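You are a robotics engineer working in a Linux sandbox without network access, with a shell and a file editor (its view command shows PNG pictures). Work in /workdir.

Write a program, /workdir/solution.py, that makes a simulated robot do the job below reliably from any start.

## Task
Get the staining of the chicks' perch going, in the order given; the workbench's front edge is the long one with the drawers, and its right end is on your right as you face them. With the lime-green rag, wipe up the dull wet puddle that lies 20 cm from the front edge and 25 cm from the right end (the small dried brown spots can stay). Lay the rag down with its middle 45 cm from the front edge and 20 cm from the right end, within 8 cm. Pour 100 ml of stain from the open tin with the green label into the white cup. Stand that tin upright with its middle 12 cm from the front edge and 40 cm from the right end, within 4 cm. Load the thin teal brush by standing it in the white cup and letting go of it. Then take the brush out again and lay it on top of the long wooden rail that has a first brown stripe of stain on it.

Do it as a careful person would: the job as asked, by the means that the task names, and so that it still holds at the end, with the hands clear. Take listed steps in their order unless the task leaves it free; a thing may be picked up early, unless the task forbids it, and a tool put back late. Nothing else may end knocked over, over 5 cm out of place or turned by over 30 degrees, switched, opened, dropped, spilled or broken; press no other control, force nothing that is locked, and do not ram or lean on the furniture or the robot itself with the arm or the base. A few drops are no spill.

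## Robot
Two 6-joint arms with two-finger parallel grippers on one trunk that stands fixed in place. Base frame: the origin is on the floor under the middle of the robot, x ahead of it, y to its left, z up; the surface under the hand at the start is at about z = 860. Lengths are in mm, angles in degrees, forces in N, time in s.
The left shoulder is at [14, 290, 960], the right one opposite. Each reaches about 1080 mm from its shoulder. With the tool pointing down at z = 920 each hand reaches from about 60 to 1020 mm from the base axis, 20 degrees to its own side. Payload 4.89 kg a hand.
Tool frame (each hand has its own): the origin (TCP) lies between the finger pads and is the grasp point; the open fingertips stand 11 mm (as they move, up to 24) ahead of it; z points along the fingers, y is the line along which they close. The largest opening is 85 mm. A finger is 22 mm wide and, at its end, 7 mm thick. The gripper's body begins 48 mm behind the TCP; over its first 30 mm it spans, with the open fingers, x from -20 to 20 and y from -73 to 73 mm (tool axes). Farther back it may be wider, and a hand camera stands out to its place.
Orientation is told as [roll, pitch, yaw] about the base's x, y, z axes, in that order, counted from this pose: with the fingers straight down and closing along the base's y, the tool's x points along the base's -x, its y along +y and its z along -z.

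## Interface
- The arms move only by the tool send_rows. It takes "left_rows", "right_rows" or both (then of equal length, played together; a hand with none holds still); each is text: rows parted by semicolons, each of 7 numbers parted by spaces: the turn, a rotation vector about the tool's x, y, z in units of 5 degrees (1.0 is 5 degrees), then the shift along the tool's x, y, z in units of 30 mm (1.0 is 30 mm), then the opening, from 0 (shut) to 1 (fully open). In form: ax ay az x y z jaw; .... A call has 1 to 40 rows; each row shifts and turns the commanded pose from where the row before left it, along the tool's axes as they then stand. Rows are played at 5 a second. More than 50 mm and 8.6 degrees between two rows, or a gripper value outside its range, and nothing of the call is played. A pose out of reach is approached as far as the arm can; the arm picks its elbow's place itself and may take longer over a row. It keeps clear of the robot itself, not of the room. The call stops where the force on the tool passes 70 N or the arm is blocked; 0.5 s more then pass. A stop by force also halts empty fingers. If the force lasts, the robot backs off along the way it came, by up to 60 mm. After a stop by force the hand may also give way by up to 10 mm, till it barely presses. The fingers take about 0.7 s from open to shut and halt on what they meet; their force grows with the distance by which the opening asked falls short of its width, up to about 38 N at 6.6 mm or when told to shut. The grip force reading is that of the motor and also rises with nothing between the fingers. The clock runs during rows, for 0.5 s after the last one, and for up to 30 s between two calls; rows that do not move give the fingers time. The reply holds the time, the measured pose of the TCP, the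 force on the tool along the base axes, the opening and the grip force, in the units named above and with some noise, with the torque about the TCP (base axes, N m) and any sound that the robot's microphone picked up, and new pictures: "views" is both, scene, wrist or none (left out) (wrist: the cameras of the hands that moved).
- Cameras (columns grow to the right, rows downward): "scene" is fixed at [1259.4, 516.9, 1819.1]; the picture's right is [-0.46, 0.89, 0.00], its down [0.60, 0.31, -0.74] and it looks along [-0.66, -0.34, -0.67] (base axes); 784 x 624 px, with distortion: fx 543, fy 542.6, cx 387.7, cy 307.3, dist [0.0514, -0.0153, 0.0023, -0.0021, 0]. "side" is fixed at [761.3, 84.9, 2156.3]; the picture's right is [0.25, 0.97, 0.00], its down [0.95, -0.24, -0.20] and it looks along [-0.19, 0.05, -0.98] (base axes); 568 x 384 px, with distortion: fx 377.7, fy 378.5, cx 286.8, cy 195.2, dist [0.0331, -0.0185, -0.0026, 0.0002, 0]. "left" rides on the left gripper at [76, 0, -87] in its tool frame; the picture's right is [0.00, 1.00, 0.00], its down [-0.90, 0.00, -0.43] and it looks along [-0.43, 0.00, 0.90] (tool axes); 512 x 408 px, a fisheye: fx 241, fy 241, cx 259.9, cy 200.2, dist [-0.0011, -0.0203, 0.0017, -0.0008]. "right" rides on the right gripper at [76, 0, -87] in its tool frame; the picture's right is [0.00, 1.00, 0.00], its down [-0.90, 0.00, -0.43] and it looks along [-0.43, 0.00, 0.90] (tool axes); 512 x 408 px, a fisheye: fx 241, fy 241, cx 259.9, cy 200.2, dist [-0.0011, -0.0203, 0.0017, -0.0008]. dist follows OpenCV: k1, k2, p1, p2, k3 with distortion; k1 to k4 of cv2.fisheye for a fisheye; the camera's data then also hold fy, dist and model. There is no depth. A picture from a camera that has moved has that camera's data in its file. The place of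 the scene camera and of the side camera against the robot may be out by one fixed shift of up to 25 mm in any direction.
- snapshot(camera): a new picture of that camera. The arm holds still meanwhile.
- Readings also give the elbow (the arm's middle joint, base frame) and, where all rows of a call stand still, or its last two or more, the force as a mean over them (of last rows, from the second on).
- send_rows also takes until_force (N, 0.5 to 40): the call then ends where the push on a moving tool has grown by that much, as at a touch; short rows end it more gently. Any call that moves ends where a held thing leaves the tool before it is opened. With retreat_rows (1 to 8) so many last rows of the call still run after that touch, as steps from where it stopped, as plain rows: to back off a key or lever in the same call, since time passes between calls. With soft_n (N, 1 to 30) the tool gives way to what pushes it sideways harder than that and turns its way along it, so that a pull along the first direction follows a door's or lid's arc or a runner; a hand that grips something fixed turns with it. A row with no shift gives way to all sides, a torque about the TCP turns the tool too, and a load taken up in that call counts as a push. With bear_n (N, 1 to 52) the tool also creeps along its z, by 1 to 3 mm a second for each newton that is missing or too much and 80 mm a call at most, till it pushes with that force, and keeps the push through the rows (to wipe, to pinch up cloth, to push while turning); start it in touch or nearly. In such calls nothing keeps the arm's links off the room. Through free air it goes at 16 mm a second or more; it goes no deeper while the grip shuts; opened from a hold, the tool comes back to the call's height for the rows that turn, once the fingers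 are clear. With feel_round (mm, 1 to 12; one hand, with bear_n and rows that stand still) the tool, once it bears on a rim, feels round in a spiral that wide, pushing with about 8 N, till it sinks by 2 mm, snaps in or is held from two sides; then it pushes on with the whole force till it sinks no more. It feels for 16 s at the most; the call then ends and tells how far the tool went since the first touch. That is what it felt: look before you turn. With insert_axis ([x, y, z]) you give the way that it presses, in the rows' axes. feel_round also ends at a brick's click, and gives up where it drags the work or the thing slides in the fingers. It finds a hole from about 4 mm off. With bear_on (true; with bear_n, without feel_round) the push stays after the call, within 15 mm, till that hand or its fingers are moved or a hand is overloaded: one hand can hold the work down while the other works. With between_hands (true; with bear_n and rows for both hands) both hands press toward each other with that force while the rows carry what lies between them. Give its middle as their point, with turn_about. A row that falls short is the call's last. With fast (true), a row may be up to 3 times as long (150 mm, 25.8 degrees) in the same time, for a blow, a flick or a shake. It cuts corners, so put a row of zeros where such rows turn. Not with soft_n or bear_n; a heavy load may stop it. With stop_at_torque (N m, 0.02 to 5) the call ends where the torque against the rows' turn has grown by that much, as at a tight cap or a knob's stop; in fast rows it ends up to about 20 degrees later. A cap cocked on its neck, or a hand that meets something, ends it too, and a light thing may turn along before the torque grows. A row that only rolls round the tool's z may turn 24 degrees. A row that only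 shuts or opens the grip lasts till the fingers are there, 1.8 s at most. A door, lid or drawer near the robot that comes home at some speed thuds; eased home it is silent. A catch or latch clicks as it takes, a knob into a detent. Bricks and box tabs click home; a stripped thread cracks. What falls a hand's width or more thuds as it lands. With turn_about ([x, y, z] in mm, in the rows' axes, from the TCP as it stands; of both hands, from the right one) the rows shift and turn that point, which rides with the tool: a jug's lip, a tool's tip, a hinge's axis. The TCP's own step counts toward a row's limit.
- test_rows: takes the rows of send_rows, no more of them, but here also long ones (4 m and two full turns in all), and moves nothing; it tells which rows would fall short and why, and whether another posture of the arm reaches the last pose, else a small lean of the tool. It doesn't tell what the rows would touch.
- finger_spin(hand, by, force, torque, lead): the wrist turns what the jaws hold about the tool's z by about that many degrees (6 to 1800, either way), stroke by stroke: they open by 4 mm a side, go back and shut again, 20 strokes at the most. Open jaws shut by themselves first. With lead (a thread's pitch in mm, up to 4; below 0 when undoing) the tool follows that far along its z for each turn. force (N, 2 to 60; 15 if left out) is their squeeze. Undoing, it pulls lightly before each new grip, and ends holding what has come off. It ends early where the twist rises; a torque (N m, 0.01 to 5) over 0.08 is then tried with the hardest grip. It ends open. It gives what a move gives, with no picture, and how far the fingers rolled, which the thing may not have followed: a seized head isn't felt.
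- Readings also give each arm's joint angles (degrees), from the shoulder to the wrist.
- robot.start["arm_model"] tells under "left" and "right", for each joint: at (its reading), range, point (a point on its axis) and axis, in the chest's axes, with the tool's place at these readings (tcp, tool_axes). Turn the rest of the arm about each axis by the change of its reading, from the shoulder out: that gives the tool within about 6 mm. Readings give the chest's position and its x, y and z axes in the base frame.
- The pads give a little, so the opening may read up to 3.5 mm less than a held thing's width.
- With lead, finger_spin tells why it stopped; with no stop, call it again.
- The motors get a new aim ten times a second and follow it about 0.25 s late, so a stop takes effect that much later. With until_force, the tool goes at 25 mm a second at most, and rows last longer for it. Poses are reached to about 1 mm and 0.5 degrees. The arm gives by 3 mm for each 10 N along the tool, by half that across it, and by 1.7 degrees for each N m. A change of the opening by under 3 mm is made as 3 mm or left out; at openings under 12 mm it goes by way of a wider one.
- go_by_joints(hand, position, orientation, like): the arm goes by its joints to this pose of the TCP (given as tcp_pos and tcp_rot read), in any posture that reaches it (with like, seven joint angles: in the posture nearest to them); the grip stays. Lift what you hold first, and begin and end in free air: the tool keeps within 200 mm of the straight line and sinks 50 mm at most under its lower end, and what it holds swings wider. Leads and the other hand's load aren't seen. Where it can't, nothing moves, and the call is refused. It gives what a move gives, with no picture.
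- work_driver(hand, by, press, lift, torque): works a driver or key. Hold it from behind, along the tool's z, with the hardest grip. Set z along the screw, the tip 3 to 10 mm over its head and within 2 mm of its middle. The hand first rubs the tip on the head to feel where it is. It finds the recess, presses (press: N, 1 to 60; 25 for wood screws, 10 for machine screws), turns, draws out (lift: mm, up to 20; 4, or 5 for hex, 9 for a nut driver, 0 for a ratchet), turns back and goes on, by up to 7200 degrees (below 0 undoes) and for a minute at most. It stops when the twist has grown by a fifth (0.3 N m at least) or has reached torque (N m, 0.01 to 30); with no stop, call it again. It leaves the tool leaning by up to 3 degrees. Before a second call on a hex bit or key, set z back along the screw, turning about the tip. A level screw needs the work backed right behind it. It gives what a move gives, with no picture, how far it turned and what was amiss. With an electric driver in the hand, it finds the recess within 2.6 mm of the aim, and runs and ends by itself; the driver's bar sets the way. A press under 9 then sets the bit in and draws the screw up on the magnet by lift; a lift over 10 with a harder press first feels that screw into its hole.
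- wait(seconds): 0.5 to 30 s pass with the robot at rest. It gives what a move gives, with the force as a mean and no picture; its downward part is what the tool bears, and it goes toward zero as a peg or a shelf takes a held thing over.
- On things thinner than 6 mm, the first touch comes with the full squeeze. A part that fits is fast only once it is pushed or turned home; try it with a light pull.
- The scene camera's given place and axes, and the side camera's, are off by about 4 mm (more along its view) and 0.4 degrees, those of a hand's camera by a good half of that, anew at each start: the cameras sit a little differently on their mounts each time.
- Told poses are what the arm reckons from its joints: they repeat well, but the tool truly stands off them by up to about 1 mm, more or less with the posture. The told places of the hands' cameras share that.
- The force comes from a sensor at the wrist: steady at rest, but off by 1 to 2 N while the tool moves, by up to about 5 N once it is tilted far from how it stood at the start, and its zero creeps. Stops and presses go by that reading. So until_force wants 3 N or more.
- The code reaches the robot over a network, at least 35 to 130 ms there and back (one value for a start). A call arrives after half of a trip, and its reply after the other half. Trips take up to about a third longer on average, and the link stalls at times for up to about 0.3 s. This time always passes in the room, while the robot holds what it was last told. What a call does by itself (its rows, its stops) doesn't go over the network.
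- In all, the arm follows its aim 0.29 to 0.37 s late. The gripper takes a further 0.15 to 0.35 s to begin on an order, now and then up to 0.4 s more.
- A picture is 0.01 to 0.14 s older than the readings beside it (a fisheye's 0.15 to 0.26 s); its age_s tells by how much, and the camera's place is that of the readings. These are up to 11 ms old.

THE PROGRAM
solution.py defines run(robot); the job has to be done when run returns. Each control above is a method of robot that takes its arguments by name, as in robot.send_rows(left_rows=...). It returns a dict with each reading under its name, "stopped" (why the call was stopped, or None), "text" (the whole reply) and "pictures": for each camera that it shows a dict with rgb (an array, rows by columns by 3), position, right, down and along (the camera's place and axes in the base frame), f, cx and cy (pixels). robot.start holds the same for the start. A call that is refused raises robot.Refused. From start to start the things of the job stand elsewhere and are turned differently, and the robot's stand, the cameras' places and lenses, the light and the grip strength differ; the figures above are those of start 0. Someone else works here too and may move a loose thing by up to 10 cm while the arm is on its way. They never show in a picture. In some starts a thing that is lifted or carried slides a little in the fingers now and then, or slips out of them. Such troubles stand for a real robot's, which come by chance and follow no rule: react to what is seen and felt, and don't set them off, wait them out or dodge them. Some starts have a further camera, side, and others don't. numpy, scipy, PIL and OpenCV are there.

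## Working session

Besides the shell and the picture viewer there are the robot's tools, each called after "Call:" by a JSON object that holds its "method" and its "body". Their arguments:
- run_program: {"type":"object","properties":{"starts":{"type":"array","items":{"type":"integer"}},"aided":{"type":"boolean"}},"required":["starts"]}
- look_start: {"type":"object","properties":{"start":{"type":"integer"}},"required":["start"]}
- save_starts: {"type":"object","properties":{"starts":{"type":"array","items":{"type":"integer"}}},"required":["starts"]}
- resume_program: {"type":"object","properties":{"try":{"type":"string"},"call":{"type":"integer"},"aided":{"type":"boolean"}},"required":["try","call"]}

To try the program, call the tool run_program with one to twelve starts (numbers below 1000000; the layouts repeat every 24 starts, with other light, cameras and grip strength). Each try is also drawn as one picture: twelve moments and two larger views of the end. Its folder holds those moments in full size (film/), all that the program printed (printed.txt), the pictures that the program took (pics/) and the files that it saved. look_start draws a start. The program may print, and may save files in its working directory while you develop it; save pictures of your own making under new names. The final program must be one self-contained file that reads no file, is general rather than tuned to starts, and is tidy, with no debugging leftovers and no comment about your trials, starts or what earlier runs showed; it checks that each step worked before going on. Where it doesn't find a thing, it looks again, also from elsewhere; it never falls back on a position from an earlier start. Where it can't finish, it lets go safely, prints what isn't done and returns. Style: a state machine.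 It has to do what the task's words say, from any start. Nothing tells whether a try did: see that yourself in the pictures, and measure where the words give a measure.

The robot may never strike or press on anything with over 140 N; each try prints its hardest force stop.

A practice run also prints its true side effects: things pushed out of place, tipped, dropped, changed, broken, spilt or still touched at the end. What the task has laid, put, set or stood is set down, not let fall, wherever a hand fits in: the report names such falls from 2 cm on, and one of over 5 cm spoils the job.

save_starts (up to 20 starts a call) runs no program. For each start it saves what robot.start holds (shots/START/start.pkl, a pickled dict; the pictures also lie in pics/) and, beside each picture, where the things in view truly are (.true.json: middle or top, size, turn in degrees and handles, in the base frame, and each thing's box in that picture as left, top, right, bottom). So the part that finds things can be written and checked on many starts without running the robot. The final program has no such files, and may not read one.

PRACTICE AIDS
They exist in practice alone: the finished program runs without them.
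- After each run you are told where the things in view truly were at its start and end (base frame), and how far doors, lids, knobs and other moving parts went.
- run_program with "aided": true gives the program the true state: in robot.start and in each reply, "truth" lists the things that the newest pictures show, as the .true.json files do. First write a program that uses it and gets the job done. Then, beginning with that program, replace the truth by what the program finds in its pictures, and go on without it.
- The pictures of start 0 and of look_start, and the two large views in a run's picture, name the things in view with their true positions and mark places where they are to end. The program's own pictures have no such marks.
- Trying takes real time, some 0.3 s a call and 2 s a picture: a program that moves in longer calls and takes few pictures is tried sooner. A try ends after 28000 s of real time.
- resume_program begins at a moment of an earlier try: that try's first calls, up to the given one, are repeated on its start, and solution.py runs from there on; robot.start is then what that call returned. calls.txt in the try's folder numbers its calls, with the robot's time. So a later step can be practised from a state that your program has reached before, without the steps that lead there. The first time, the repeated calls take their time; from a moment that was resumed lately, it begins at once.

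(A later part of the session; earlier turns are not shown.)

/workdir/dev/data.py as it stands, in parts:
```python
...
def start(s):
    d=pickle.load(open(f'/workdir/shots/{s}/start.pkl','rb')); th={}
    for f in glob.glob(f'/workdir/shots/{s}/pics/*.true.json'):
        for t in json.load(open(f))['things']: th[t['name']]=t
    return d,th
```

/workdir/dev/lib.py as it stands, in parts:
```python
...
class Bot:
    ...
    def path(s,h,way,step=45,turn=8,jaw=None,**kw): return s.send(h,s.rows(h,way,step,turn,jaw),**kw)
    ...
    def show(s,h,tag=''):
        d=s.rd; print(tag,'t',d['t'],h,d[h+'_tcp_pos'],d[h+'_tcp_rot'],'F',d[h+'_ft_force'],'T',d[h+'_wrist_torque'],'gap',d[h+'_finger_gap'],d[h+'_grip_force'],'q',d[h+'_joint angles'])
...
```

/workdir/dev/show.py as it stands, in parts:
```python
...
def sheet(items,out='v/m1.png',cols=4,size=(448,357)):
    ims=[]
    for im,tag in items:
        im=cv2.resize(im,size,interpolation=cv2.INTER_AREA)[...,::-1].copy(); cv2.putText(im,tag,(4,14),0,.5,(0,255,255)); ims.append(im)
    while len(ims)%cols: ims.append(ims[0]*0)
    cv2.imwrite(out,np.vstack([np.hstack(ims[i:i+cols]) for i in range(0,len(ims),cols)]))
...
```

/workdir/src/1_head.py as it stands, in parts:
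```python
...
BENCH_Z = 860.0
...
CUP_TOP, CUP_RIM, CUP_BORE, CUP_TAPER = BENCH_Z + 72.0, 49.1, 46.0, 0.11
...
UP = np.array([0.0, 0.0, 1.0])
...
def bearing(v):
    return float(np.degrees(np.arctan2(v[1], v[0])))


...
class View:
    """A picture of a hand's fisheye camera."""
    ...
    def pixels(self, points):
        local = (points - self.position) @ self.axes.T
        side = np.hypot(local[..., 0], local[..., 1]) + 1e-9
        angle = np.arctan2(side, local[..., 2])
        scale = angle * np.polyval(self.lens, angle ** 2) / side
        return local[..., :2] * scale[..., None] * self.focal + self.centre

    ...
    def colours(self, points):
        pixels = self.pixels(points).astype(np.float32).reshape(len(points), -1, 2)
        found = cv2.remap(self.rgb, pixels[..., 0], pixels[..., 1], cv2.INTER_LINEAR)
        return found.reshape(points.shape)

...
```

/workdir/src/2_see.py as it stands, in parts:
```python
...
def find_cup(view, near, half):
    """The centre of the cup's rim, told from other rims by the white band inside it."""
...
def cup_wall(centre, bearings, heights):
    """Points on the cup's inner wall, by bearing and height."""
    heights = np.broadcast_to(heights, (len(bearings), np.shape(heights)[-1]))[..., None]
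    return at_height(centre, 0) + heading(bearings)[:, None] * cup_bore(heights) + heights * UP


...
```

```bash
cd /workdir && cat src/2_see.py
```

```text
# ---------------------------------------------------------------- finding things

def coloured(rgb, hues, saturation, value):
    hue, sat, val = cv2.split(cv2.cvtColor(rgb, cv2.COLOR_RGB2HSV))
    return (hue > hues[0]) & (hue < hues[1]) & (sat > saturation) & (val > value)


def blobs(mask, least):
    """The mask's connected parts of at least so many pixels, the largest first."""
    count, labels, stats, _ = cv2.connectedComponentsWithStats(mask.astype(np.uint8))
    order = sorted(range(1, count), key=lambda k: -stats[k, cv2.CC_STAT_AREA])
    return [labels == k for k in order if stats[k, cv2.CC_STAT_AREA] >= least]


def peaks(profile, least):
    return np.flatnonzero((profile > least) & (profile >= maximum_filter(profile, 9)))


def line_strength(view, middle, half, angle):
    """How well a straight change of colour runs along the second axis, for each place on the first."""
    points, rgb = view.plan(middle, half, 2.0, angle)
    shade = np.log(cv2.medianBlur(rgb.astype(np.uint8), 5) + 15.0)
    change = gaussian_filter1d(shade, 1.5, axis=0, order=1) * 3.8
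    contrast = np.abs(change.mean(-1)) + 2 * np.abs(change[..., 0] - change[..., 2])
    seen = cv2.erode(view.shows(points).astype(np.uint8), np.ones((11, 1), np.uint8))
    return points[:, points.shape[1] // 2], np.percentile(contrast * seen, 30, axis=1)


def find_bench(view):
    """The right end is the outermost long line beside the camera, the front edge the innermost one before it."""
    below = at_height(view.position, BENCH_Z)
    ends = []
    for angle in np.arange(-12.0, 12.1, 0.5):
        places, strength = line_strength(view, below + [210, -60, 0], (300, 130), angle + 90)
        ends += [(places[k], angle, strength[k]) for k in peaks(strength, 0.15)[:1]]
    if not ends:
        return None
    outermost = min(place[1] for place, _, _ in ends)
    end, angle, _ = max((e for e in ends if e[0][1] < outermost + 15), key=lambda e: e[2])
    back, left = heading(angle), heading(angle + 90)
    places, strength = line_strength(view, end - 200 * back + 200 * left, (220, 190), angle)
    fronts = peaks(strength, 0.15)
    if not len(fronts):
        return None
    return Bench(places[fronts[-1]] - 200 * left, float(angle))


def find_rag(view, bench):
    """The middle of what is lime green on the bench."""
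    points, rgb = view.plan(bench.point((385, 500), BENCH_Z + 8), (440, 560), 4.0, bench.angle)
    lime = coloured(rgb, (54, 100), 0.35, 35) & view.shows(points)
    parts = blobs(cv2.morphologyEx(lime.astype(np.uint8), cv2.MORPH_OPEN, np.ones((3, 3), np.uint8)), 120)
    return points[parts[0]].mean(0) if parts else None


def wet_patch(view, middle):
    """The points round middle that are greyer and bluer than wood is in sun or shade."""
    points, rgb = view.plan(middle, 85, 2.0)
    shade = np.log(cv2.GaussianBlur(rgb, (0, 0), 1.0) + 10.0)
    blueness = shade[..., 2] - shade[..., 0]
    return points, blueness


def ring_scores(view, middle, half, step, edges):
    """For each centre round middle: how well the picture's edges follow the circles (radius, sign)."""
    reach = max(radius for radius, _ in edges) + 2 * step
    points, rgb = view.plan(middle, half + reach, step)
    light = cv2.GaussianBlur(np.log(rgb.min(-1) + 25.0), (0, 0), max(0.7, 0.7 / step))
    slope = np.array(np.gradient(light, step)) * view.shows(points)
    slope /= np.hypot(*slope) + 0.04
    size = int(reach / step)
    offsets = np.mgrid[-size:size + 1, -size:size + 1] * step
    distance = np.hypot(*offsets) + 1e-9
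    score = 0.0
    for radius, sign in edges:
        band = np.exp(-0.5 * ((distance - radius) / (0.6 * step)) ** 2)
        kernels = sign * offsets / distance * band / band.sum()
        score = score + sum(cv2.filter2D(s, -1, k) for s, k in zip(slope, kernels))
    inner = np.s_[size:-size, size:-size]
    return points[inner], score[inner]


def find_rim(view, near, half, edges, accept):
    """The centre of the best fitting rim round near that holds stain and that accept agrees to."""
    points, score = ring_scores(view, near, half, 2.0, edges)
    tops = np.argwhere((score >= maximum_filter(score, 11)) & (score > 0.3))
    for index in sorted(map(tuple, tops), key=lambda k: -score[k])[:6]:
        fine_points, fine = ring_scores(view, points[index], 4, 0.5, edges)
        centre = fine_points.reshape(-1, 3)[fine.argmax()]
        inside, rgb = view.plan(centre, 38, 2.0)
        mouth = rgb[np.linalg.norm(inside - centre, axis=-1) < 38]
        stained = (mouth[:, 1] < 0.7 * mouth[:, 0]) | (mouth.max(-1) < 40)
        if fine.max() > 0.45 and stained.mean() > 0.12 and accept(centre):
            return centre
    return None


def has_green_label(view, centre):
    """Whether the wall under this rim shows green on the camera's side."""
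    facing = bearing(view.position - centre) + np.arange(-50, 51, 5.0)
    wall = centre + 42 * heading(facing)[:, None] - np.arange(25, 65, 2.0)[:, None] * UP
    return coloured(view.colours(wall), (105, 178), 0.2, 15).mean() > 0.25


def find_tin(view, near, half):
    """The centre of the tin's rim; the label must show unless the camera is right above it."""
    def accept(centre):
        return apart(view.position, centre) < 75 or has_green_label(view, centre)
    return find_rim(view, at_height(near, TIN_TOP), half, [(TIN_RIM + 0.4, -1), (TIN_BORE - 1.0, 1)], accept)


def find_cup(view, near, half):
    """The centre of the cup's rim, told from other rims by the white band inside it."""
    def accept(centre):
        far = bearing(centre - view.position) + np.arange(-80, 81, 5.0)
        band = view.colours(cup_wall(centre, far, np.array([CUP_TOP - 7.0])))[:, 0]
        white = (band.min(-1) > 0.7 * band.max(-1)) & (band.min(-1) > 45)
        return white.mean() > 0.6 and not has_green_label(view, centre)
    return find_rim(view, at_height(near, CUP_TOP), half, [(CUP_RIM + 0.2, -1)], accept)


def cup_bore(z):
    return CUP_BORE - CUP_TAPER * (CUP_TOP - z)


def cup_wall(centre, bearings, heights):
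    """Points on the cup's inner wall, by bearing and height."""
    heights = np.broadcast_to(heights, (len(bearings), np.shape(heights)[-1]))[..., None]
    return at_height(centre, 0) + heading(bearings)[:, None] * cup_bore(heights) + heights * UP


def teal(rgb):
    return coloured(rgb, (166, 204), 0.4, 30)


def find_lying_brush(view, bench, z):
    """Where the teal handle meets the ferrule and the way to the bristles, for a brush that lies at height z."""
    points, rgb = view.plan(at_height(view.position, z), 450, 1.5)
    mask = teal(rgb) & view.shows(points) & bench.holds(points, 40)
    for part in blobs(cv2.morphologyEx(mask.astype(np.uint8), cv2.MORPH_CLOSE, np.ones((5, 5), np.uint8)), 120):
        spots = points[part]
        middle = spots.mean(0)
        way = np.linalg.svd(spots - middle, full_matrices=False)[2][0]
        along, across = (spots - middle) @ way, (spots - middle) @ np.cross(UP, way)
        if not (0.7 * BRUSH_HANDLE < np.ptp(along) < 1.25 * BRUSH_HANDLE and across.std() < 5):
            continue
        ends = [(middle + way * along.max(), way), (middle + way * along.min(), -way)]
        gold = [coloured(view.plan(end + 22 * out, (16, 2), 1.0, bearing(out))[1], (28, 62), 0.42, 30).mean()
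                for end, out in ends]
        thickness = [np.mean(along > along.max() - 40), np.mean(along < along.min() + 40)]
        return ends[int(np.argmax(np.array(gold) + 4 * np.array(thickness)))]
    return None


def find_rail(view, near):
    """The middle and the direction of a long, pale band of the rail's width with a brown stripe along it."""
    best, step = (0.15, None), 3.0
    for angle in np.arange(0.0, 180.0, 2.0):
        points, rgb = view.plan(at_height(near, RAIL_TOP), (480, 300), step, angle)
        shade = np.log(rgb + 15.0)
        pale = cv2.blur(2 * shade[..., 1] - shade[..., 2], (3, 1))
        seen = view.shows(points)

        def beside(image, offset):
            return np.roll(image, -round(offset / step), axis=1)

        sides = [np.clip(beside(pale, s * (RAIL_WIDTH / 2 - 9)) - beside(pale, s * (RAIL_WIDTH / 2 + 15)), -0.4, 0.4)
                 * beside(seen, s * (RAIL_WIDTH / 2 + 15)) for s in (-1, 1)]
        redness = shade[..., 0] - shade[..., 1]
        stripe = np.clip(redness - (beside(redness, -27) + beside(redness, 27)) / 2, 0, 0.2)
        score = cv2.blur(np.minimum(*sides) + 0.5 * stripe, (3, int(720 / step)), borderType=cv2.BORDER_CONSTANT)
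        if score.max() > best[0]:
            best = score.max(), (points.reshape(-1, 3)[score.argmax()], heading(angle))
    return best[1]
```

```bash
cd /workdir && cat dev/lib.py && cat dev/e3.py && cat dev/t1.py dev/show.py dev/data.py dev/mk.sh
```

```text
import numpy as np, cv2, pickle, time
from scipy.spatial.transform import Rotation as Rot
DOWN=np.diag([-1.0,1.0,-1.0])
def rz(a): return Rot.from_euler('z',a,degrees=True).as_matrix()
def rx(a): return Rot.from_euler('x',a,degrees=True).as_matrix()
def ry(a): return Rot.from_euler('y',a,degrees=True).as_matrix()
def rv(axis,a):
    axis=np.asarray(axis,float); return Rot.from_rotvec(axis/np.linalg.norm(axis)*np.radians(a)).as_matrix()
def R_of(rpy): return Rot.from_euler('xyz',rpy,degrees=True).as_matrix()@DOWN
def rpy_of(R): return Rot.from_matrix(R@DOWN).as_euler('xyz',degrees=True)
class Cam:
    def __init__(s,p):
        s.p=p; s.rgb=p.get('rgb'); s.pos=np.array(p['position'],float)
        A=np.array([p['right'],p['down'],p['along']],float); u,_,vt=np.linalg.svd(A); s.A=u@vt
        s.f=p['f']; s.fy=p.get('fy',p['f']); s.cx=p['cx']; s.cy=p['cy']; s.d=np.array(p.get('dist',[0]*5),float); s.fish=p.get('model')=='fisheye'
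    def project(s,P):
        P=np.asarray(P,float); c=(P-s.pos)@s.A.T; x,y,z=c[...,0],c[...,1],c[...,2]
        if s.fish:
            r=np.hypot(x,y)+1e-9; t=np.arctan2(r,z); t2=t*t; k=s.d
            td=t*(1+t2*(k[0]+t2*(k[1]+t2*(k[2]+t2*k[3])))); u=x/r*td; v=y/r*td
        else:
            x=x/z;y=y/z;r2=x*x+y*y;k=s.d;g=1+r2*(k[0]+r2*(k[1]+r2*k[4]))
            u=x*g+2*k[2]*x*y+k[3]*(r2+2*x*x); v=y*g+k[2]*(r2+2*y*y)+2*k[3]*x*y
        return np.stack([u*s.f+s.cx,v*s.fy+s.cy],-1)
    def ray(s,uv):
        uv=np.asarray(uv,float); u=(uv[...,0]-s.cx)/s.f; v=(uv[...,1]-s.cy)/s.fy; k=s.d
        if s.fish:
            td=np.hypot(u,v)+1e-9; t=td.copy()
            for _ in range(12):
                t2=t*t; t=td/(1+t2*(k[0]+t2*(k[1]+t2*(k[2]+t2*k[3]))))
            c=np.stack([u/td*np.sin(t),v/td*np.sin(t),np.cos(t)],-1)
        else:
            x,y=u.copy(),v.copy()
            for _ in range(12):
                r2=x*x+y*y;g=1+r2*(k[0]+r2*(k[1]+r2*k[4]))
                x,y=(u-2*k[2]*x*y-k[3]*(r2+2*x*x))/g,(v-k[2]*(r2+2*y*y)-2*k[3]*x*y)/g
            c=np.stack([x,y,np.ones_like(x)],-1); c/=np.linalg.norm(c,axis=-1,keepdims=True)
        return c@s.A
    def on_z(s,uv,z):
        d=s.ray(uv); return s.pos+d*((z-s.pos[2])/d[...,2])[...,None]
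    def ortho(s,x0,x1,y0,y1,z,res=1.0):
        X,Y=np.meshgrid(np.arange(x0,x1,res),np.arange(y0,y1,res),indexing='ij')
        uv=s.project(np.stack([X,Y,np.full_like(X,z)],-1)).astype(np.float32)
        return cv2.remap(s.rgb,uv[...,0],uv[...,1],cv2.INTER_CUBIC)
class Kin:
    def __init__(s,m,chest=(0,0,960)):
        s.at=np.array(m['at']); s.pt=np.array(m['point'])+chest; s.ax=np.array(m['axis']); s.tcp=np.array(m['tcp'])+chest
        s.R=np.array(m['tool_axes']).T; s.rng=np.array(m['range'])
    def fk(s,q):
        R=np.eye(3);t=np.zeros(3);pts=[];axs=[]
        for i in range(7):
            pts.append(R@s.pt[i]+t);axs.append(R@s.ax[i])
            if i==2: continue
            Q=rv(s.ax[i],q[i]-s.at[i]); t=t+R@(s.pt[i]-Q@s.pt[i]); R=R@Q
        return R@s.tcp+t,R@s.R,np.array(pts),np.array(axs)
    def ik(s,p,R,q,n=60):
        q=np.array(q,float)
        for _ in range(n):
            P,Q,pts,axs=s.fk(q); e=np.r_[(p-P)/300,Rot.from_matrix(R@Q.T).as_rotvec()]
            if np.linalg.norm(e)<1e-4: break
            J=np.r_[np.cross(axs,P-pts).T/300,axs.T]
            dq=J.T@np.linalg.solve(J@J.T+1e-4*np.eye(6),e); dq*=min(1,0.3/np.abs(dq).max())
            q=np.clip(q+np.degrees(dq),s.rng[:,0],s.rng[:,1])
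        return q,np.linalg.norm(e)
class Bot:
    def __init__(s,robot):
        s.r=robot; s.last=robot.start; s.jaw={h:min(1,robot.start[h+'_finger_gap']/85) for h in('left','right')}; s.log=[]
        s.rd=dict(robot.start)
    def take(s,r):
        s.last=r; s.rd.update(r); return r
    def pose(s,h): return np.array(s.rd[h+'_tcp_pos'],float),R_of(s.rd[h+'_tcp_rot'])
    def rows(s,h,way,step=45,turn=8,jaw=None,start=None):
        p,R=start or s.pose(h); out=[]; j=s.jaw[h] if jaw is None else jaw
        for P,Q in way:
            P=np.asarray(P,float); Q=R if Q is None else Q
            w=Rot.from_matrix(R.T@Q).as_rotvec(); n=int(max(1,np.ceil(np.linalg.norm(P-p)/step),np.ceil(np.degrees(np.linalg.norm(w))/turn)))
            d=(P-p)/n
            for k in range(n):
                out.append(np.r_[np.degrees(w/n)/5,R.T@d/30,j]); R=R@Rot.from_rotvec(w/n).as_matrix()
            p=P
        return out
    def send(s,h,rows,**kw):
        r=None
        for i in range(0,len(rows),40):
            k=dict(kw)
            if i+40<len(rows): k.pop('views',None)
            r=s.take(s.r.send_rows(**{h+'_rows':';'.join(' '.join('%.4f'%v for v in x) for x in rows[i:i+40])},**k))
            s.jaw[h]=rows[min(i+39,len(rows)-1)][6]
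            if r['stopped']: print('STOP',r['stopped']); break
        return r
    def move(s,h,P,R=None,step=45,turn=8,jaw=None,**kw): return s.send(h,s.rows(h,[(P,R)],step,turn,jaw),**kw)
    def path(s,h,way,step=45,turn=8,jaw=None,**kw): return s.send(h,s.rows(h,way,step,turn,jaw),**kw)
    def grip(s,h,j,n=5,**kw): return s.send(h,[np.r_[np.zeros(6),j]]*n,**kw)
    def snap(s,c,tag=''):
        r=s.take(s.r.snapshot(camera=c)); p=r['pictures'][c]
        s.log.append(dict(tag=tag,cam=c,pic=dict(p),truth=r.get('truth'),rd={k:v for k,v in s.rd.items() if k.startswith(('left_','right_')) or k=='t'})); return Cam(p)
    def save(s,n='log.pkl'): pickle.dump(s.log,open(n,'wb'))
    def show(s,h,tag=''):
        d=s.rd; print(tag,'t',d['t'],h,d[h+'_tcp_pos'],d[h+'_tcp_rot'],'F',d[h+'_ft_force'],'T',d[h+'_wrist_torque'],'gap',d[h+'_finger_gap'],d[h+'_grip_force'],'q',d[h+'_joint angles'])
CAM_AT=np.array([76,0,-87.]); 
def cam_pose(cam_pos,R): return np.asarray(cam_pos,float)-R@CAM_AT
def thing(truth,name):
    if isinstance(truth,dict): truth=truth['things']
    for t in truth:
        if t['name']==name: return t
Z=np.array([0,0,1.])
def frame(z,x):
    z=np.asarray(z,float); z=z/np.linalg.norm(z); x=np.asarray(x,float); x=x-z*(x@z); x/=np.linalg.norm(x); return np.c_[x,np.cross(z,x),z]
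def pour_pose(cup,u,th,side=-1,back=16):
    """tool y = side*u at tilt 0"""
    R=frame(-Z,np.cross(side*u,-Z)); Q=rv(np.cross(u,Z),th)@R
    t=np.radians(th)
    z=max(908+116*np.cos(t), 932+10+min(116*np.cos(t),(50-back)/np.tan(max(t,1e-3))))
    lip=np.array([cup[0],cup[1],z])+u*back
    return lip-Q@np.array([0,-side*84,-4.]),Q
def observer(cup,az=143,dist=205,el=50,lean=20):
    a=np.array([np.cos(np.radians(az)),np.sin(np.radians(az)),0]); cam=np.array([cup[0],cup[1],892])+dist*(a*np.cos(np.radians(el))+Z*np.sin(np.radians(el)))
    R=frame(-Z*np.cos(np.radians(lean))-a*np.sin(np.radians(lean)),np.cross(Z,a)); return cam_pose(cam,R),R
def pour(b,T):
    robot=b.r; h='right'
    tin=np.array(thing(T,'open stain tin')['centre']); cup=np.array(thing(T,'stain cup')['centre'])
    u=np.array([.5,.866,0]); R=pour_pose(cup,u,0)[1]
    b.move('left',[400,420,1200],DOWN)
    b.move(h,cam_pose([tin[0]-50,tin[1],1130],DOWN),DOWN); b.snap(h,'tin oblique')
    g=np.array([tin[0],tin[1],976-4])+u*42
    b.move(h,g+[0,0,60],R,jaw=0.4,turn=8); b.snap(h,'pre')
    P,Q=observer(cup); b.path('left',[(P+[0,0,100],Q),(P,Q)],jaw=0); b.show('left'); b.snap('left','cup 0')
    b.move(h,g,R,step=15); b.show(h)
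    b.grip(h,0,1); b.show(h,'gripped'); b.snap(h,'gripped')
    b.move(h,g+[0,0,90],R,step=15); b.show(h,'lifted'); b.snap(h,'lifted')
    b.move(h,*pour_pose(cup,u,0),step=15); b.show(h)
    th0=0
    for th in (48,52,55,58,61,63):
        b.path(h,[pour_pose(cup,u,t) for t in np.linspace(th0,th,int(np.ceil((th-th0)/(2.5 if th<=48 else 1)))+1)[1:]]); th0=th
        b.show(h); b.snap('left','tilt %d a'%th); b.snap(h,'tilt %d a'%th)
        if th>=55:
            for i in range(2 if th<63 else 4):
                r=b.take(robot.wait(seconds=1.5)); print('  ',r['t'],r[h+'_mean force'])
                if i%2: b.snap('left','tilt %d b%d'%(th,i))
        if th in(61,): b.snap('scene','tilt %d'%th)
    b.path(h,[pour_pose(cup,u,t) for t in np.linspace(th0,0,22)[1:]]); b.snap(h,'back'); b.snap('left','back')
    w=thing(T,'workbench')['top']; goal=np.array([w[0]-385+120,w[1]-800+400,972])+u*42
    b.path(h,[(goal+[0,0,90],R),(goal+[0,0,8],R)],step=15); b.move(h,goal-[0,0,10],R,step=3,until_force=4); b.show(h,'down'); print(b.last['stopped'])
    b.grip(h,0.4,1); b.move(h,goal+[0,0,90],R); b.snap('left','cup end')
    b.move(h,cam_pose([goal[0]-u[0]*42-50,goal[1]-u[1]*42,1130],DOWN),DOWN,jaw=1); b.snap(h,'tin oblique')
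def rag(b,T,drag):
    robot=b.r; h='right'; w=thing(T,'workbench')['top']; c0=np.array([w[0]-385,w[1]-800,0.])
    m=np.array(thing(T,'microfibre rag')['centre']); pud=c0+[200,250,0]; goal=c0+[450,200,0]
    base=np.array([60,-420,0.]); d=m-base; d[2]=0; n=np.linalg.norm(d); g=base+d*min(1,865/n)
    b.move(h,pud+[30,0,980],DOWN); b.snap(h,'puddle 0')
    b.path(h,[(g+[-60,0,960],DOWN),(g+[0,0,895],DOWN)],jaw=0.7); b.show(h); b.snap(h,'over rag')
    b.move(h,g+[0,0,860],DOWN,step=5,until_force=5); b.show(h,'touch'); print(b.last['stopped'])
    b.send(h,[np.r_[np.zeros(6),.7]]*3+[np.r_[np.zeros(6),0]]*7,bear_n=8); b.show(h,'pinch'); print(b.last['stopped']); b.snap(h,'pinched')
    if drag:
        b.move(h,g+[0,0,915],DOWN,step=15); b.show(h,'lift'); b.snap(h,'lifted')
        b.path(h,[(pud+[0,0,915],DOWN),(pud+[0,0,900],DOWN)],step=30)
    else:
        b.path(h,[(g+[0,0,915],DOWN),(g+[-120,0,1090],DOWN)],step=30); b.show(h,'lift'); b.snap(h,'lifted'); b.snap('scene','lifted')
        b.path(h,[(pud+[100,-50,1090],DOWN),(pud+[0,0,905],DOWN)],step=30)
    b.show(h); b.snap(h,'at puddle'); b.snap('scene','at puddle')
    b.move(h,pud+[0,0,870],DOWN,step=5,until_force=5); b.show(h,'touch'); z=b.pose(h)[0][2]
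    way=[(pud+[x,y,z],DOWN) for x,y in((0,0),(-50,0),(50,0),(0,0))]
    b.path(h,way,step=15,bear_n=6); b.show(h,'wiped'); print(b.last['stopped']); b.snap('scene','wiped')
    b.path(h,[(pud+[0,0,1090],DOWN),(pud+[90,0,1090],DOWN)],step=30); b.show(h); b.snap(h,'up'); b.snap('scene','up'); b.snap('side','up')
    b.path(h,[(goal+[0,0,1090],DOWN),(goal+[0,0,900],DOWN)],step=30); b.snap(h,'down')
    b.grip(h,0.6,1); b.move(h,goal+[-60,0,1090],DOWN,jaw=1); b.snap(h,'laid'); b.snap('scene','laid')
    b.move(h,pud+[30,0,980],DOWN); b.snap(h,'puddle 1')
def brush(b,T):
    robot=b.r; h='left'; t=thing(T,'teal brush'); c=np.array(t['centre']); a=rz(t['yaw'])@[1,0,0]; cup=np.array(thing(T,'stain cup')['centre']); rail=np.array(thing(T,'long perch rail')['centre'])
    b.move('right',[400,-350,1200],DOWN)
    R=frame(-Z,a); g=c-a*42; g[2]=0
    b.move(h,g+[0,0,980],R,jaw=0.3); b.show(h); b.snap(h,'over brush')
    b.move(h,g+[0,0,900],R); b.move(h,g+[0,0,870],R,step=4,until_force=4); b.show(h,'touch'); z=b.pose(h)[0][2]
    b.move(h,g+[0,0,z+2.5],R); b.grip(h,0,1); b.show(h,'grip'); b.snap(h,'gripped')
    b.move(h,g+[0,0,1040],R,step=30); b.show(h,'lift'); b.snap(h,'lifted')
    tip_t=np.array([141.5,0,z+2.5-865])
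    f=np.array([60,420,0])-cup; f[2]=0; f/=np.linalg.norm(f)
    def at(tip,el):
        e=np.radians(el); Q=frame(-f*np.sin(e)-Z*np.cos(e),f*np.cos(e)-Z*np.sin(e)); return tip-Q@tip_t,Q
    c0=np.array([cup[0],cup[1],0])
    b.move(h,*at(c0+[0,0,990],55)); b.show(h); b.snap(h,'over cup')
    b.path(h,[at(c0+[0,0,930],55),at(c0+f*28+[0,0,871],48)],step=15); b.show(h,'in'); b.snap(h,'in cup'); b.snap('scene','in cup')
    b.grip(h,0.4,1); b.snap(h,'let go'); P,Q=b.pose(h)
    b.move(h,P-Q[:,2]*60,Q); b.snap(h,'back'); r=b.take(robot.wait(seconds=1.5)); b.snap(h,'back2'); print(thing(b.last['truth'],'teal brush'),thing(b.last['truth'],'stain cup')); b.snap('scene','standing')
    t=thing(b.last['truth'],'teal brush'); print(t)
    b.move(h,P+Q[:,2]*5,Q,step=15); b.snap(h,'again'); b.grip(h,0,1); b.show(h,'regrip'); b.snap(h,'regripped')
    b.path(h,[at(c0+[0,0,930],55),at(c0+[0,0,990],55)],step=15); b.snap(h,'out')
    R=frame(-Z,[0,-1,0]); g=np.array([rail[0],rail[1]+42,0])
    b.path(h,[(g+[0,0,1030],R),(g+[0,0,935],R)]); b.snap(h,'over rail'); b.move(h,g+[0,0,910],R,step=3,until_force=3); b.show(h,'touch')
    b.grip(h,0.3,1); b.move(h,g+[0,0,1030],R); b.snap(h,'laid')
def run(robot):
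    b=Bot(robot); T=robot.start['truth']; k=round(robot.start['left_tcp_pos'][0])
    try:
        if k==454: pour(b,T)
        elif k==532: rag(b,T,False)
        elif k==502: rag(b,T,True)
        else: brush(b,T)
    finally: b.save()
import sys,time; sys.path.insert(0,'dev')
from data import *
exec(open('src/1_head.py').read()+open('src/2_see.py').read())
np.set_printoptions(precision=1,suppress=True,linewidth=200)
def err(a,b): return 'None' if a is None else str(np.round(a[:2]-np.array(b[:2]),1))
tt=np.zeros(6)
for s in range(40):
    d,th=start(s); R=View(d['pictures']['right']); L=View(d['pictures']['left']); w=th['workbench']['top']; B=Bench(np.array([w[0]-385,w[1]-800,860.]),0.)
    t=[time.time()]; b=find_bench(R); t.append(time.time()); rag=find_rag(R,B); t.append(time.time())
    tin=[find_tin(v,B.point((300,550)),350) for v in(R,L)]; t.append(time.time()); cup=[find_cup(v,B.point((300,550)),350) for v in(R,L)]; t.append(time.time())
    br=find_lying_brush(L,B,865); t.append(time.time()); ra=find_rail(L,B.point((330,900))); t.append(time.time()); tt+=np.diff(t)
    T=th['teal brush']; a=heading(T['yaw']); c=np.array(T['centre']); TR=th['long perch rail']
    print(s,'bench',b and (err(b.corner,B.corner),b.angle),'rag',err(rag,th['microfibre rag']['centre']),'tin',*[err(x,th['open stain tin']['centre']) for x in tin],'cup',*[err(x,th['stain cup']['centre']) for x in cup],
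      'br',br and ('%.1f %.1f %.1f'%((br[0]-c)@a,(br[0]-c)@np.cross(UP,a),(bearing(br[1])-T['yaw']+180)%360-180)),'rail',ra and (err(ra[0],TR['centre']),round(bearing(ra[1])-TR['yaw']%180)))
print(tt/40)
import pickle,sys,cv2,numpy as np
def sheet(items,out='v/m1.png',cols=4,size=(448,357)):
    ims=[]
    for im,tag in items:
        im=cv2.resize(im,size,interpolation=cv2.INTER_AREA)[...,::-1].copy(); cv2.putText(im,tag,(4,14),0,.5,(0,255,255)); ims.append(im)
    while len(ims)%cols: ims.append(ims[0]*0)
    cv2.imwrite(out,np.vstack([np.hstack(ims[i:i+cols]) for i in range(0,len(ims),cols)]))
if __name__=='__main__':
    items=[]
    for a in sys.argv[1:]:
        r,_,sel=a.partition(':'); L=pickle.load(open(f'runs/{r}/log.pkl','rb'))
        if not sel: print(r,[(i,l['tag'],l['cam']) for i,l in enumerate(L)]); continue
        for i in map(int,sel.split(',')): items.append((L[i]['pic']['rgb'],f"{r[4:]} {i} {L[i]['tag']}"))
    if items: sheet(items)
import pickle,glob,json,numpy as np
def start(s):
    d=pickle.load(open(f'/workdir/shots/{s}/start.pkl','rb')); th={}
    for f in glob.glob(f'/workdir/shots/{s}/pics/*.true.json'):
        for t in json.load(open(f))['things']: th[t['name']]=t
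    return d,th
#!/bin/sh
cat /workdir/dev/lib.py "$@" > /workdir/solution.py
```

View /workdir/start0/pics/000_scene.png

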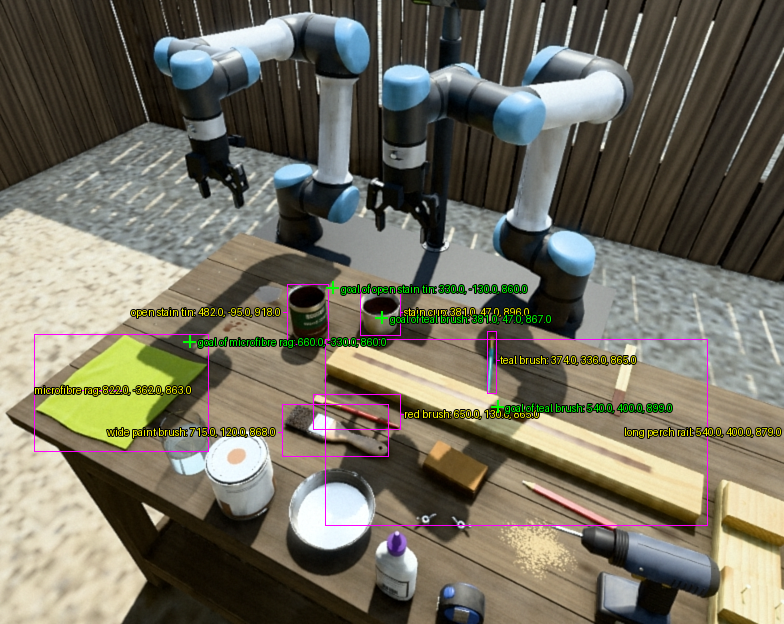

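```bash
cd /workdir && python -c "
import sys; sys.path.insert(0,'dev')
from data import *; from show import sheet
it=[]
for s in range(12):
    d,th=start(s); it.append((d['pictures']['right']['rgb'],str(s)))
sheet(it)
"; python dev/show.py 005_start0 005_start14 005_start8 005_start3; ls runs
```

```text
005_start0 [(0, 'tin oblique', 'right'), (1, 'pre', 'right'), (2, 'cup 0', 'left'), (3, 'gripped', 'right'), (4, 'lifted', 'right'), (5, 'tilt 48 a', 'left'), (6, 'tilt 48 a', 'right'), (7, 'tilt 52 a', 'left'), (8, 'tilt 52 a', 'right'), (9, 'tilt 55 a', 'left'), (10, 'tilt 55 a', 'right'), (11, 'tilt 55 b1', 'left'), (12, 'tilt 58 a', 'left'), (13, 'tilt 58 a', 'right'), (14, 'tilt 58 b1', 'left'), (15, 'tilt 61 a', 'left'), (16, 'tilt 61 a', 'right'), (17, 'tilt 61 b1', 'left'), (18, 'tilt 61', 'scene'), (19, 'tilt 63 a', 'left'), (20, 'tilt 63 a', 'right'), (21, 'tilt 63 b1', 'left'), (22, 'tilt 63 b3', 'left'), (23, 'back', 'right'), (24, 'back', 'left'), (25, 'cup end', 'left'), (26, 'tin oblique', 'right')]
005_start14 [(0, 'puddle 0', 'right'), (1, 'over rag', 'right'), (2, 'pinched', 'right'), (3, 'lifted', 'right'), (4, 'lifted', 'scene'), (5, 'at puddle', 'right'), (6, 'at puddle', 'scene'), (7, 'wiped', 'scene'), (8, 'up', 'right'), (9, 'up', 'scene'), (10, 'up', 'side'), (11, 'down', 'right'), (12, 'laid', 'right'), (13, 'laid', 'scene'), (14, 'puddle 1', 'right')]
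005_start8 [(0, 'puddle 0', 'right'), (1, 'over rag', 'right'), (2, 'pinched', 'right'), (3, 'lifted', 'right'), (4, 'at puddle', 'right'), (5, 'at puddle', 'scene'), (6, 'wiped', 'scene'), (7, 'up', 'right'), (8, 'up', 'scene'), (9, 'up', 'side'), (10, 'down', 'right'), (11, 'laid', 'right'), (12, 'laid', 'scene'), (13, 'puddle 1', 'right')]
005_start3 [(0, 'over brush', 'left'), (1, 'gripped', 'left'), (2, 'lifted', 'left'), (3, 'over cup', 'left'), (4, 'in cup', 'left'), (5, 'in cup', 'scene'), (6, 'let go', 'left'), (7, 'back', 'left'), (8, 'back2', 'left'), (9, 'standing', 'scene'), (10, 'again', 'left'), (11, 'regripped', 'left'), (12, 'out', 'left'), (13, 'over rail', 'left'), (14, 'laid', 'left')]
003_start0
004_start0
005_start0
005_start14
005_start3
005_start8
```

View /workdir/v/m1.png

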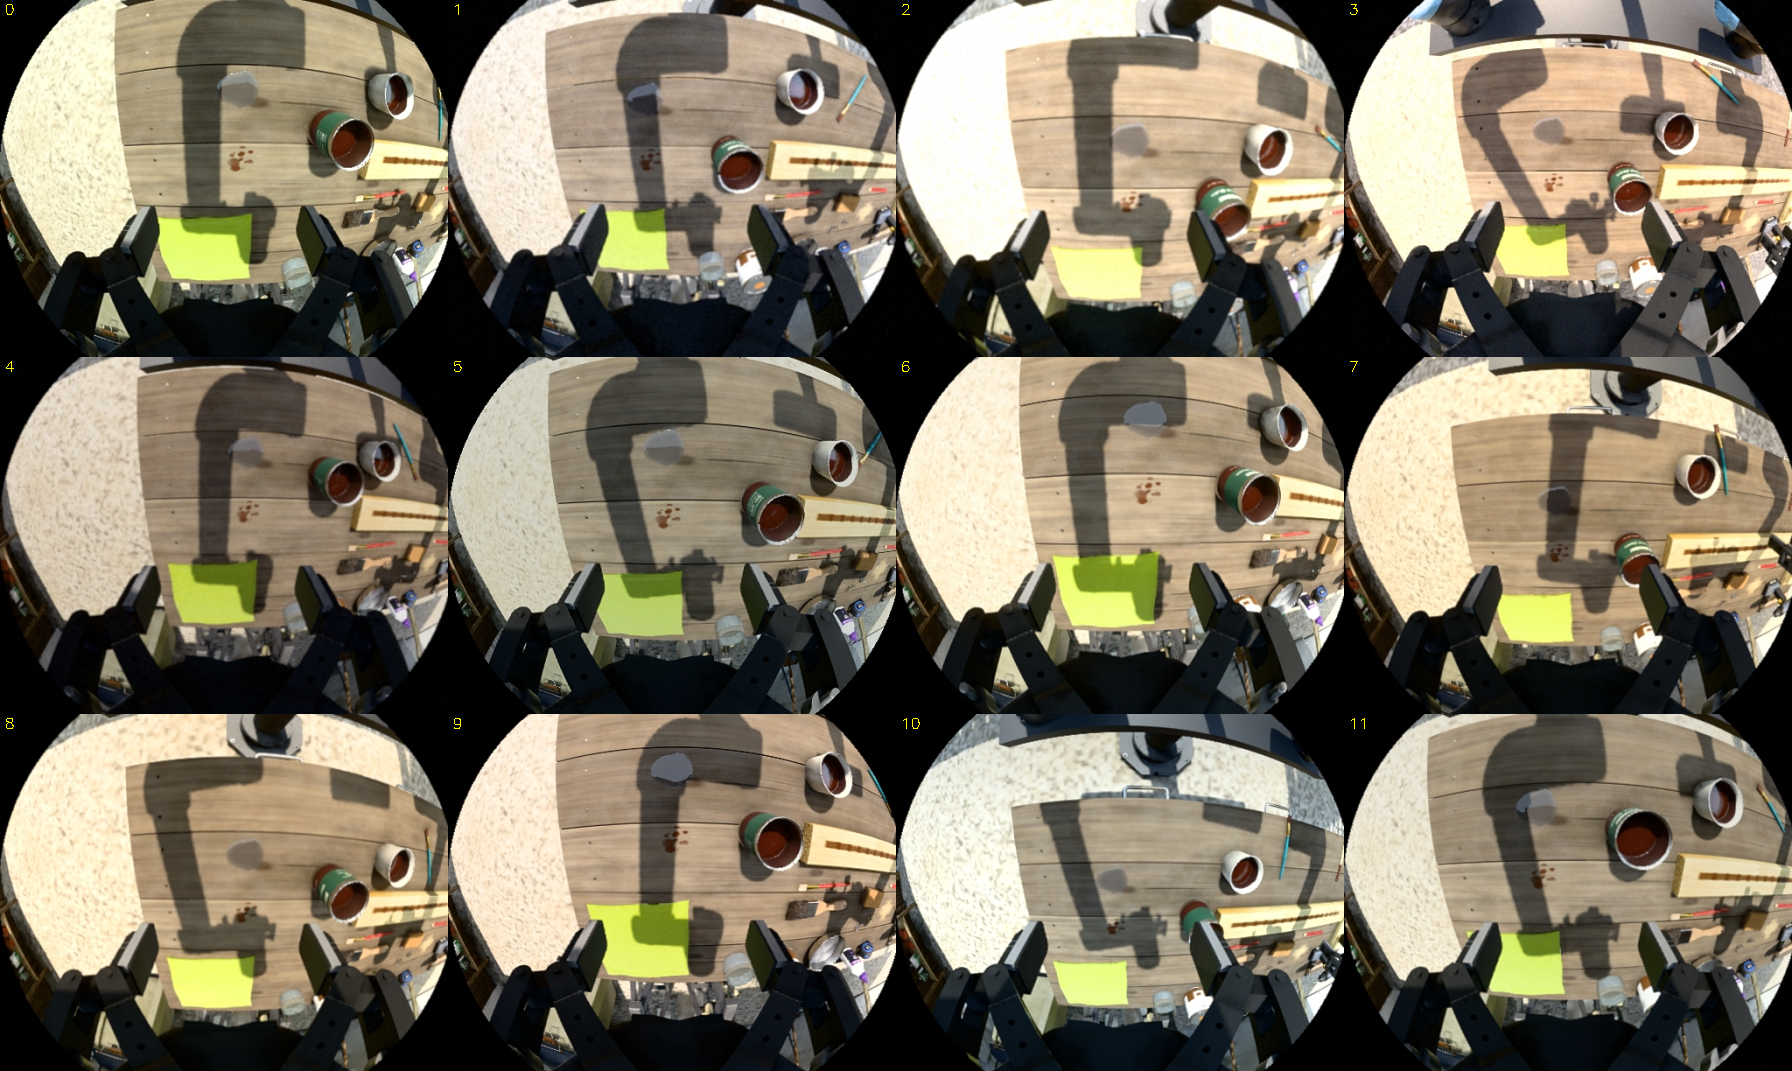

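```bash
cd /workdir && python - <<'E'
import sys,pickle,cv2; sys.path.insert(0,'dev')
from show import sheet
import numpy as np
exec(open('src/1_head.py').read()+open('src/2_see.py').read())
L=pickle.load(open('runs/005_start0/log.pkl','rb'))
cup=np.array([381,47,905.])
it=[]
for i in (2,5,7,9,11,12,14,15,17,19,22,25):
    v=View(L[i]['pic']); u=v.pixels(cup).astype(int)
    im=L[i]['pic']['rgb'][u[1]-80:u[1]+80,u[0]-100:u[0]+100]
    it.append((cv2.resize(im,None,fx=2.24,fy=2.24,interpolation=cv2.INTER_CUBIC),f"{i} {L[i]['tag']}"))
sheet(it)
E
```

```text
(no output)
```

View /workdir/v/m1.png

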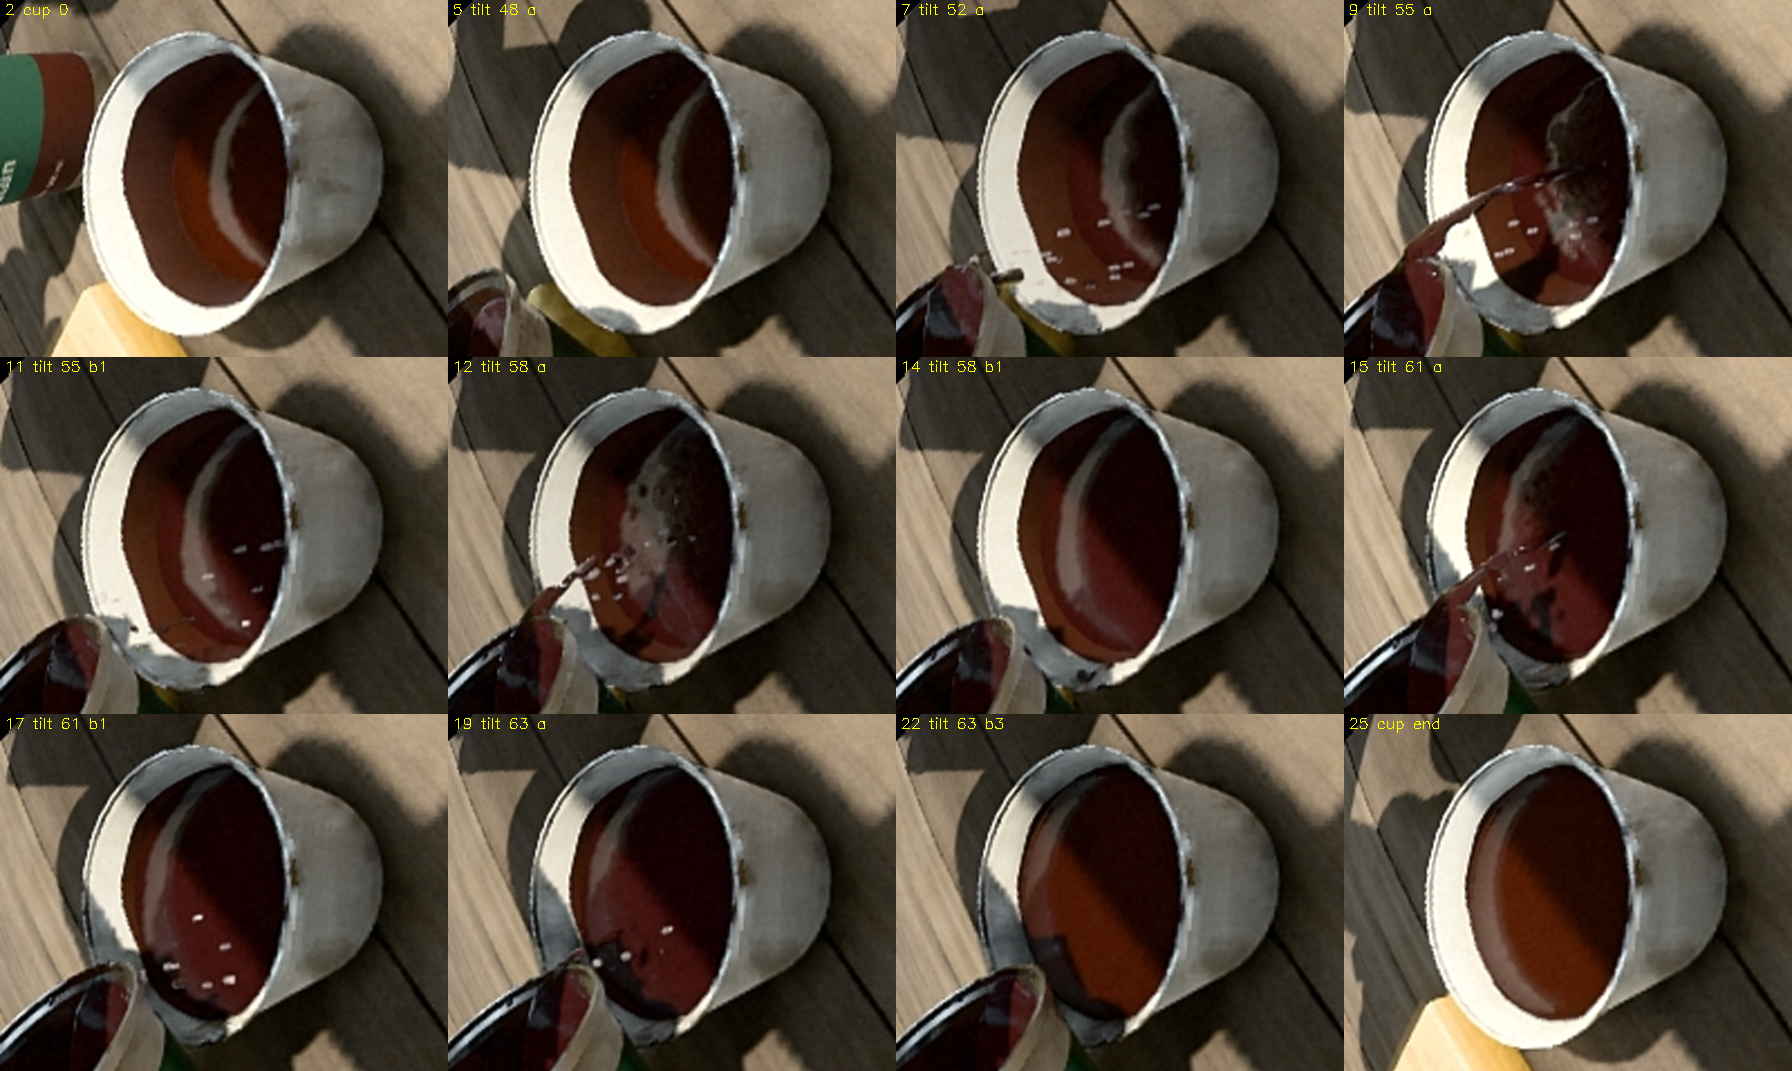

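```bash
cd /workdir && cat > dev/g1.py <<'E'
import sys,pickle,cv2; sys.path.insert(0,'dev')
import numpy as np
exec(open('src/1_head.py').read()+open('src/2_see.py').read())
def find_level(view, cup, dbg=False):
    far = bearing(cup - view.position) + np.arange(-56, 57, 4.0)
    heights = np.arange(CUP_TOP - 28, CUP_TOP - 6, 0.25)
    wall = view.colours(cup_wall(cup, far, heights))[..., 2]
    coat = heights[gaussian_filter1d(np.log(wall + 20), 4, axis=1, order=1, mode='nearest').argmax(1)]
    white = wall[:, -8:].mean(1)
    levels = np.arange(BENCH_Z + 15, CUP_TOP - 12, 0.1)
    score = []
    for edge, sign in ((coat, 1), (np.full_like(coat, CUP_TOP), -1)):
        mirrored = cup_wall(cup, far, edge[:, None]) + 2 * (levels - edge[:, None])[..., None] * UP
        blue = view.colours(mirrored)[..., 2]
        slope = -sign * gaussian_filter1d(blue, 8, axis=1, order=1, mode='nearest') * 20 / (white[:, None] + 20)
        score.append(np.clip(slope, -0.1, 0.1) * (levels < coat[:, None] - 2))
    if dbg: return levels, [s.mean(0) for s in score], coat
L=pickle.load(open('runs/005_start0/log.pkl','rb'))
v=View(L[2]['pic']); cup=find_cup(v,np.array([381,47,0.]),30); print(cup)
import matplotlib; matplotlib.use('Agg'); import matplotlib.pyplot as plt
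f,ax=plt.subplots(7,2,figsize=(16,12))
for a,i in zip(ax.T.ravel(),(2,5,7,9,11,12,14,15,17,19,21,22,24,25)):
    v=View(L[i]['pic']); lv,s,coat=find_level(v,cup,True); t=s[0]+s[1]
    print(i,L[i]['tag'],L[i]['rd']['t'],'%.1f %.1f %.1f  sc %.3f'%(lv[s[0].argmax()],lv[s[1].argmax()],lv[t.argmax()],t.max()),'coat',np.round(np.percentile(coat,[10,50,90]),1))
    a.plot(lv,s[0],lv,s[1],lv,t); a.set_title(L[i]['tag'],fontsize=8)
plt.tight_layout(); plt.savefig('v/p.png',dpi=80)
E
python dev/g1.py
```

```text
[380.9  45.4 932. ]Traceback (most recent call last):
  File "/workdir/dev/g1.py", line 20, in <module>
    import matplotlib; matplotlib.use('Agg'); import matplotlib.pyplot as plt
    ^^^^^^^^^^^^^^^^^
ModuleNotFoundError: No module named 'matplotlib'
```

```bash
cd /workdir && cat >> dev/show.py <<'E'
def plot(x,ys,tag='',size=(440,200),ylim=None):
    im=np.full((size[1],size[0],3),255,np.uint8); lo,hi=ylim or (min(np.min(y) for y in ys),max(np.max(y) for y in ys))
    X=(np.asarray(x)-x[0])/(x[-1]-x[0])*(size[0]-1); cols=[(255,0,0),(0,160,0),(0,0,255),(0,0,0),(200,0,200)]
    y0=int((hi-0)/(hi-lo+1e-9)*(size[1]-1)); cv2.line(im,(0,y0),(size[0],y0),(200,200,200))
    for y,c in zip(ys,cols): cv2.polylines(im,[np.c_[X,(hi-np.asarray(y))/(hi-lo+1e-9)*(size[1]-1)].astype(np.int32)],False,c)
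    cv2.putText(im,f'{tag} x {x[0]:.0f}..{x[-1]:.0f} y {lo:.2f}..{hi:.2f}',(4,size[1]-4),0,.4,(0,0,0)); cv2.rectangle(im,(0,0),(size[0]-1,size[1]-1),(0,0,0)); return im
E
python - <<'E'
import re
s=open('/workdir/dev/show.py').read()
a,b=s.split("if __name__=='__main__':"); b1,b2=b.split('def plot')
open('/workdir/dev/show.py','w').write(a+'def plot'+b2+"if __name__=='__main__':"+b1)
s=open('/workdir/dev/g1.py').read()
s=s[:s.index('import matplotlib')]+'''from show import *
it=[]
for i in (2,5,7,9,11,12,14,15,17,19,21,22,24,25):
    v=View(L[i]['pic']); lv,s,coat=find_level(v,cup,True); t=s[0]+s[1]
    print(i,L[i]['tag'],L[i]['rd']['t'],'%.1f %.1f %.1f  sc %.3f'%(lv[s[0].argmax()],lv[s[1].argmax()],lv[t.argmax()],t.max()),'coat',np.round(np.percentile(coat,[10,50,90]),1))
    it.append((plot(lv,[s[0],s[1],t],L[i]['tag'],ylim=(-.1,.2)),''))
sheet(it,size=(440,200))
'''
open('/workdir/dev/g1.py','w').write(s)
E
python dev/g1.py
```

```text
[380.9  45.4 932. ]
2 cup 0 11.7 890.1 892.3 891.7  sc 0.189 coat [913.4 916.2 917.2]
5 tilt 48 a 25.1 890.9 893.5 892.5  sc 0.194 coat [914.2 916.8 918.3]
7 tilt 52 a 26.9 892.4 893.1 892.5  sc 0.165 coat [913.8 917.  918.3]
9 tilt 55 a 28.3 896.1 896.1 896.1  sc 0.117 coat [913.8 917.  918.5]
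11 tilt 55 b1 32.7 899.5 901.2 900.8  sc 0.194 coat [914.2 916.8 918.5]
12 tilt 58 a 34.1 903.3 895.8 903.2  sc 0.091 coat [914.2 917.2 918.8]
14 tilt 58 b1 38.4 905.8 907.2 906.9  sc 0.197 coat [914.2 917.  918.5]
15 tilt 61 a 39.8 907.8 909.7 907.8  sc 0.127 coat [912.4 917.  918.5]
17 tilt 61 b1 44.2 911.4 911.1 911.4  sc 0.179 coat [914.2 917.  918.5]
19 tilt 63 a 45.5 911.6 913.7 911.8  sc 0.115 coat [914.  917.  918.5]
21 tilt 63 b1 49.8 914.7 915.2 914.7  sc 0.092 coat [914.2 917.2 918.6]
22 tilt 63 b3 54.1 914.2 914.2 914.2  sc 0.099 coat [916.2 917.5 918.8]
24 back 59.3 913.9 913.9 913.9  sc 0.108 coat [915.8 917.2 919.4]
25 cup end 69.1 914.7 913.7 913.7  sc 0.110 coat [915.8 917.  918.3]
```

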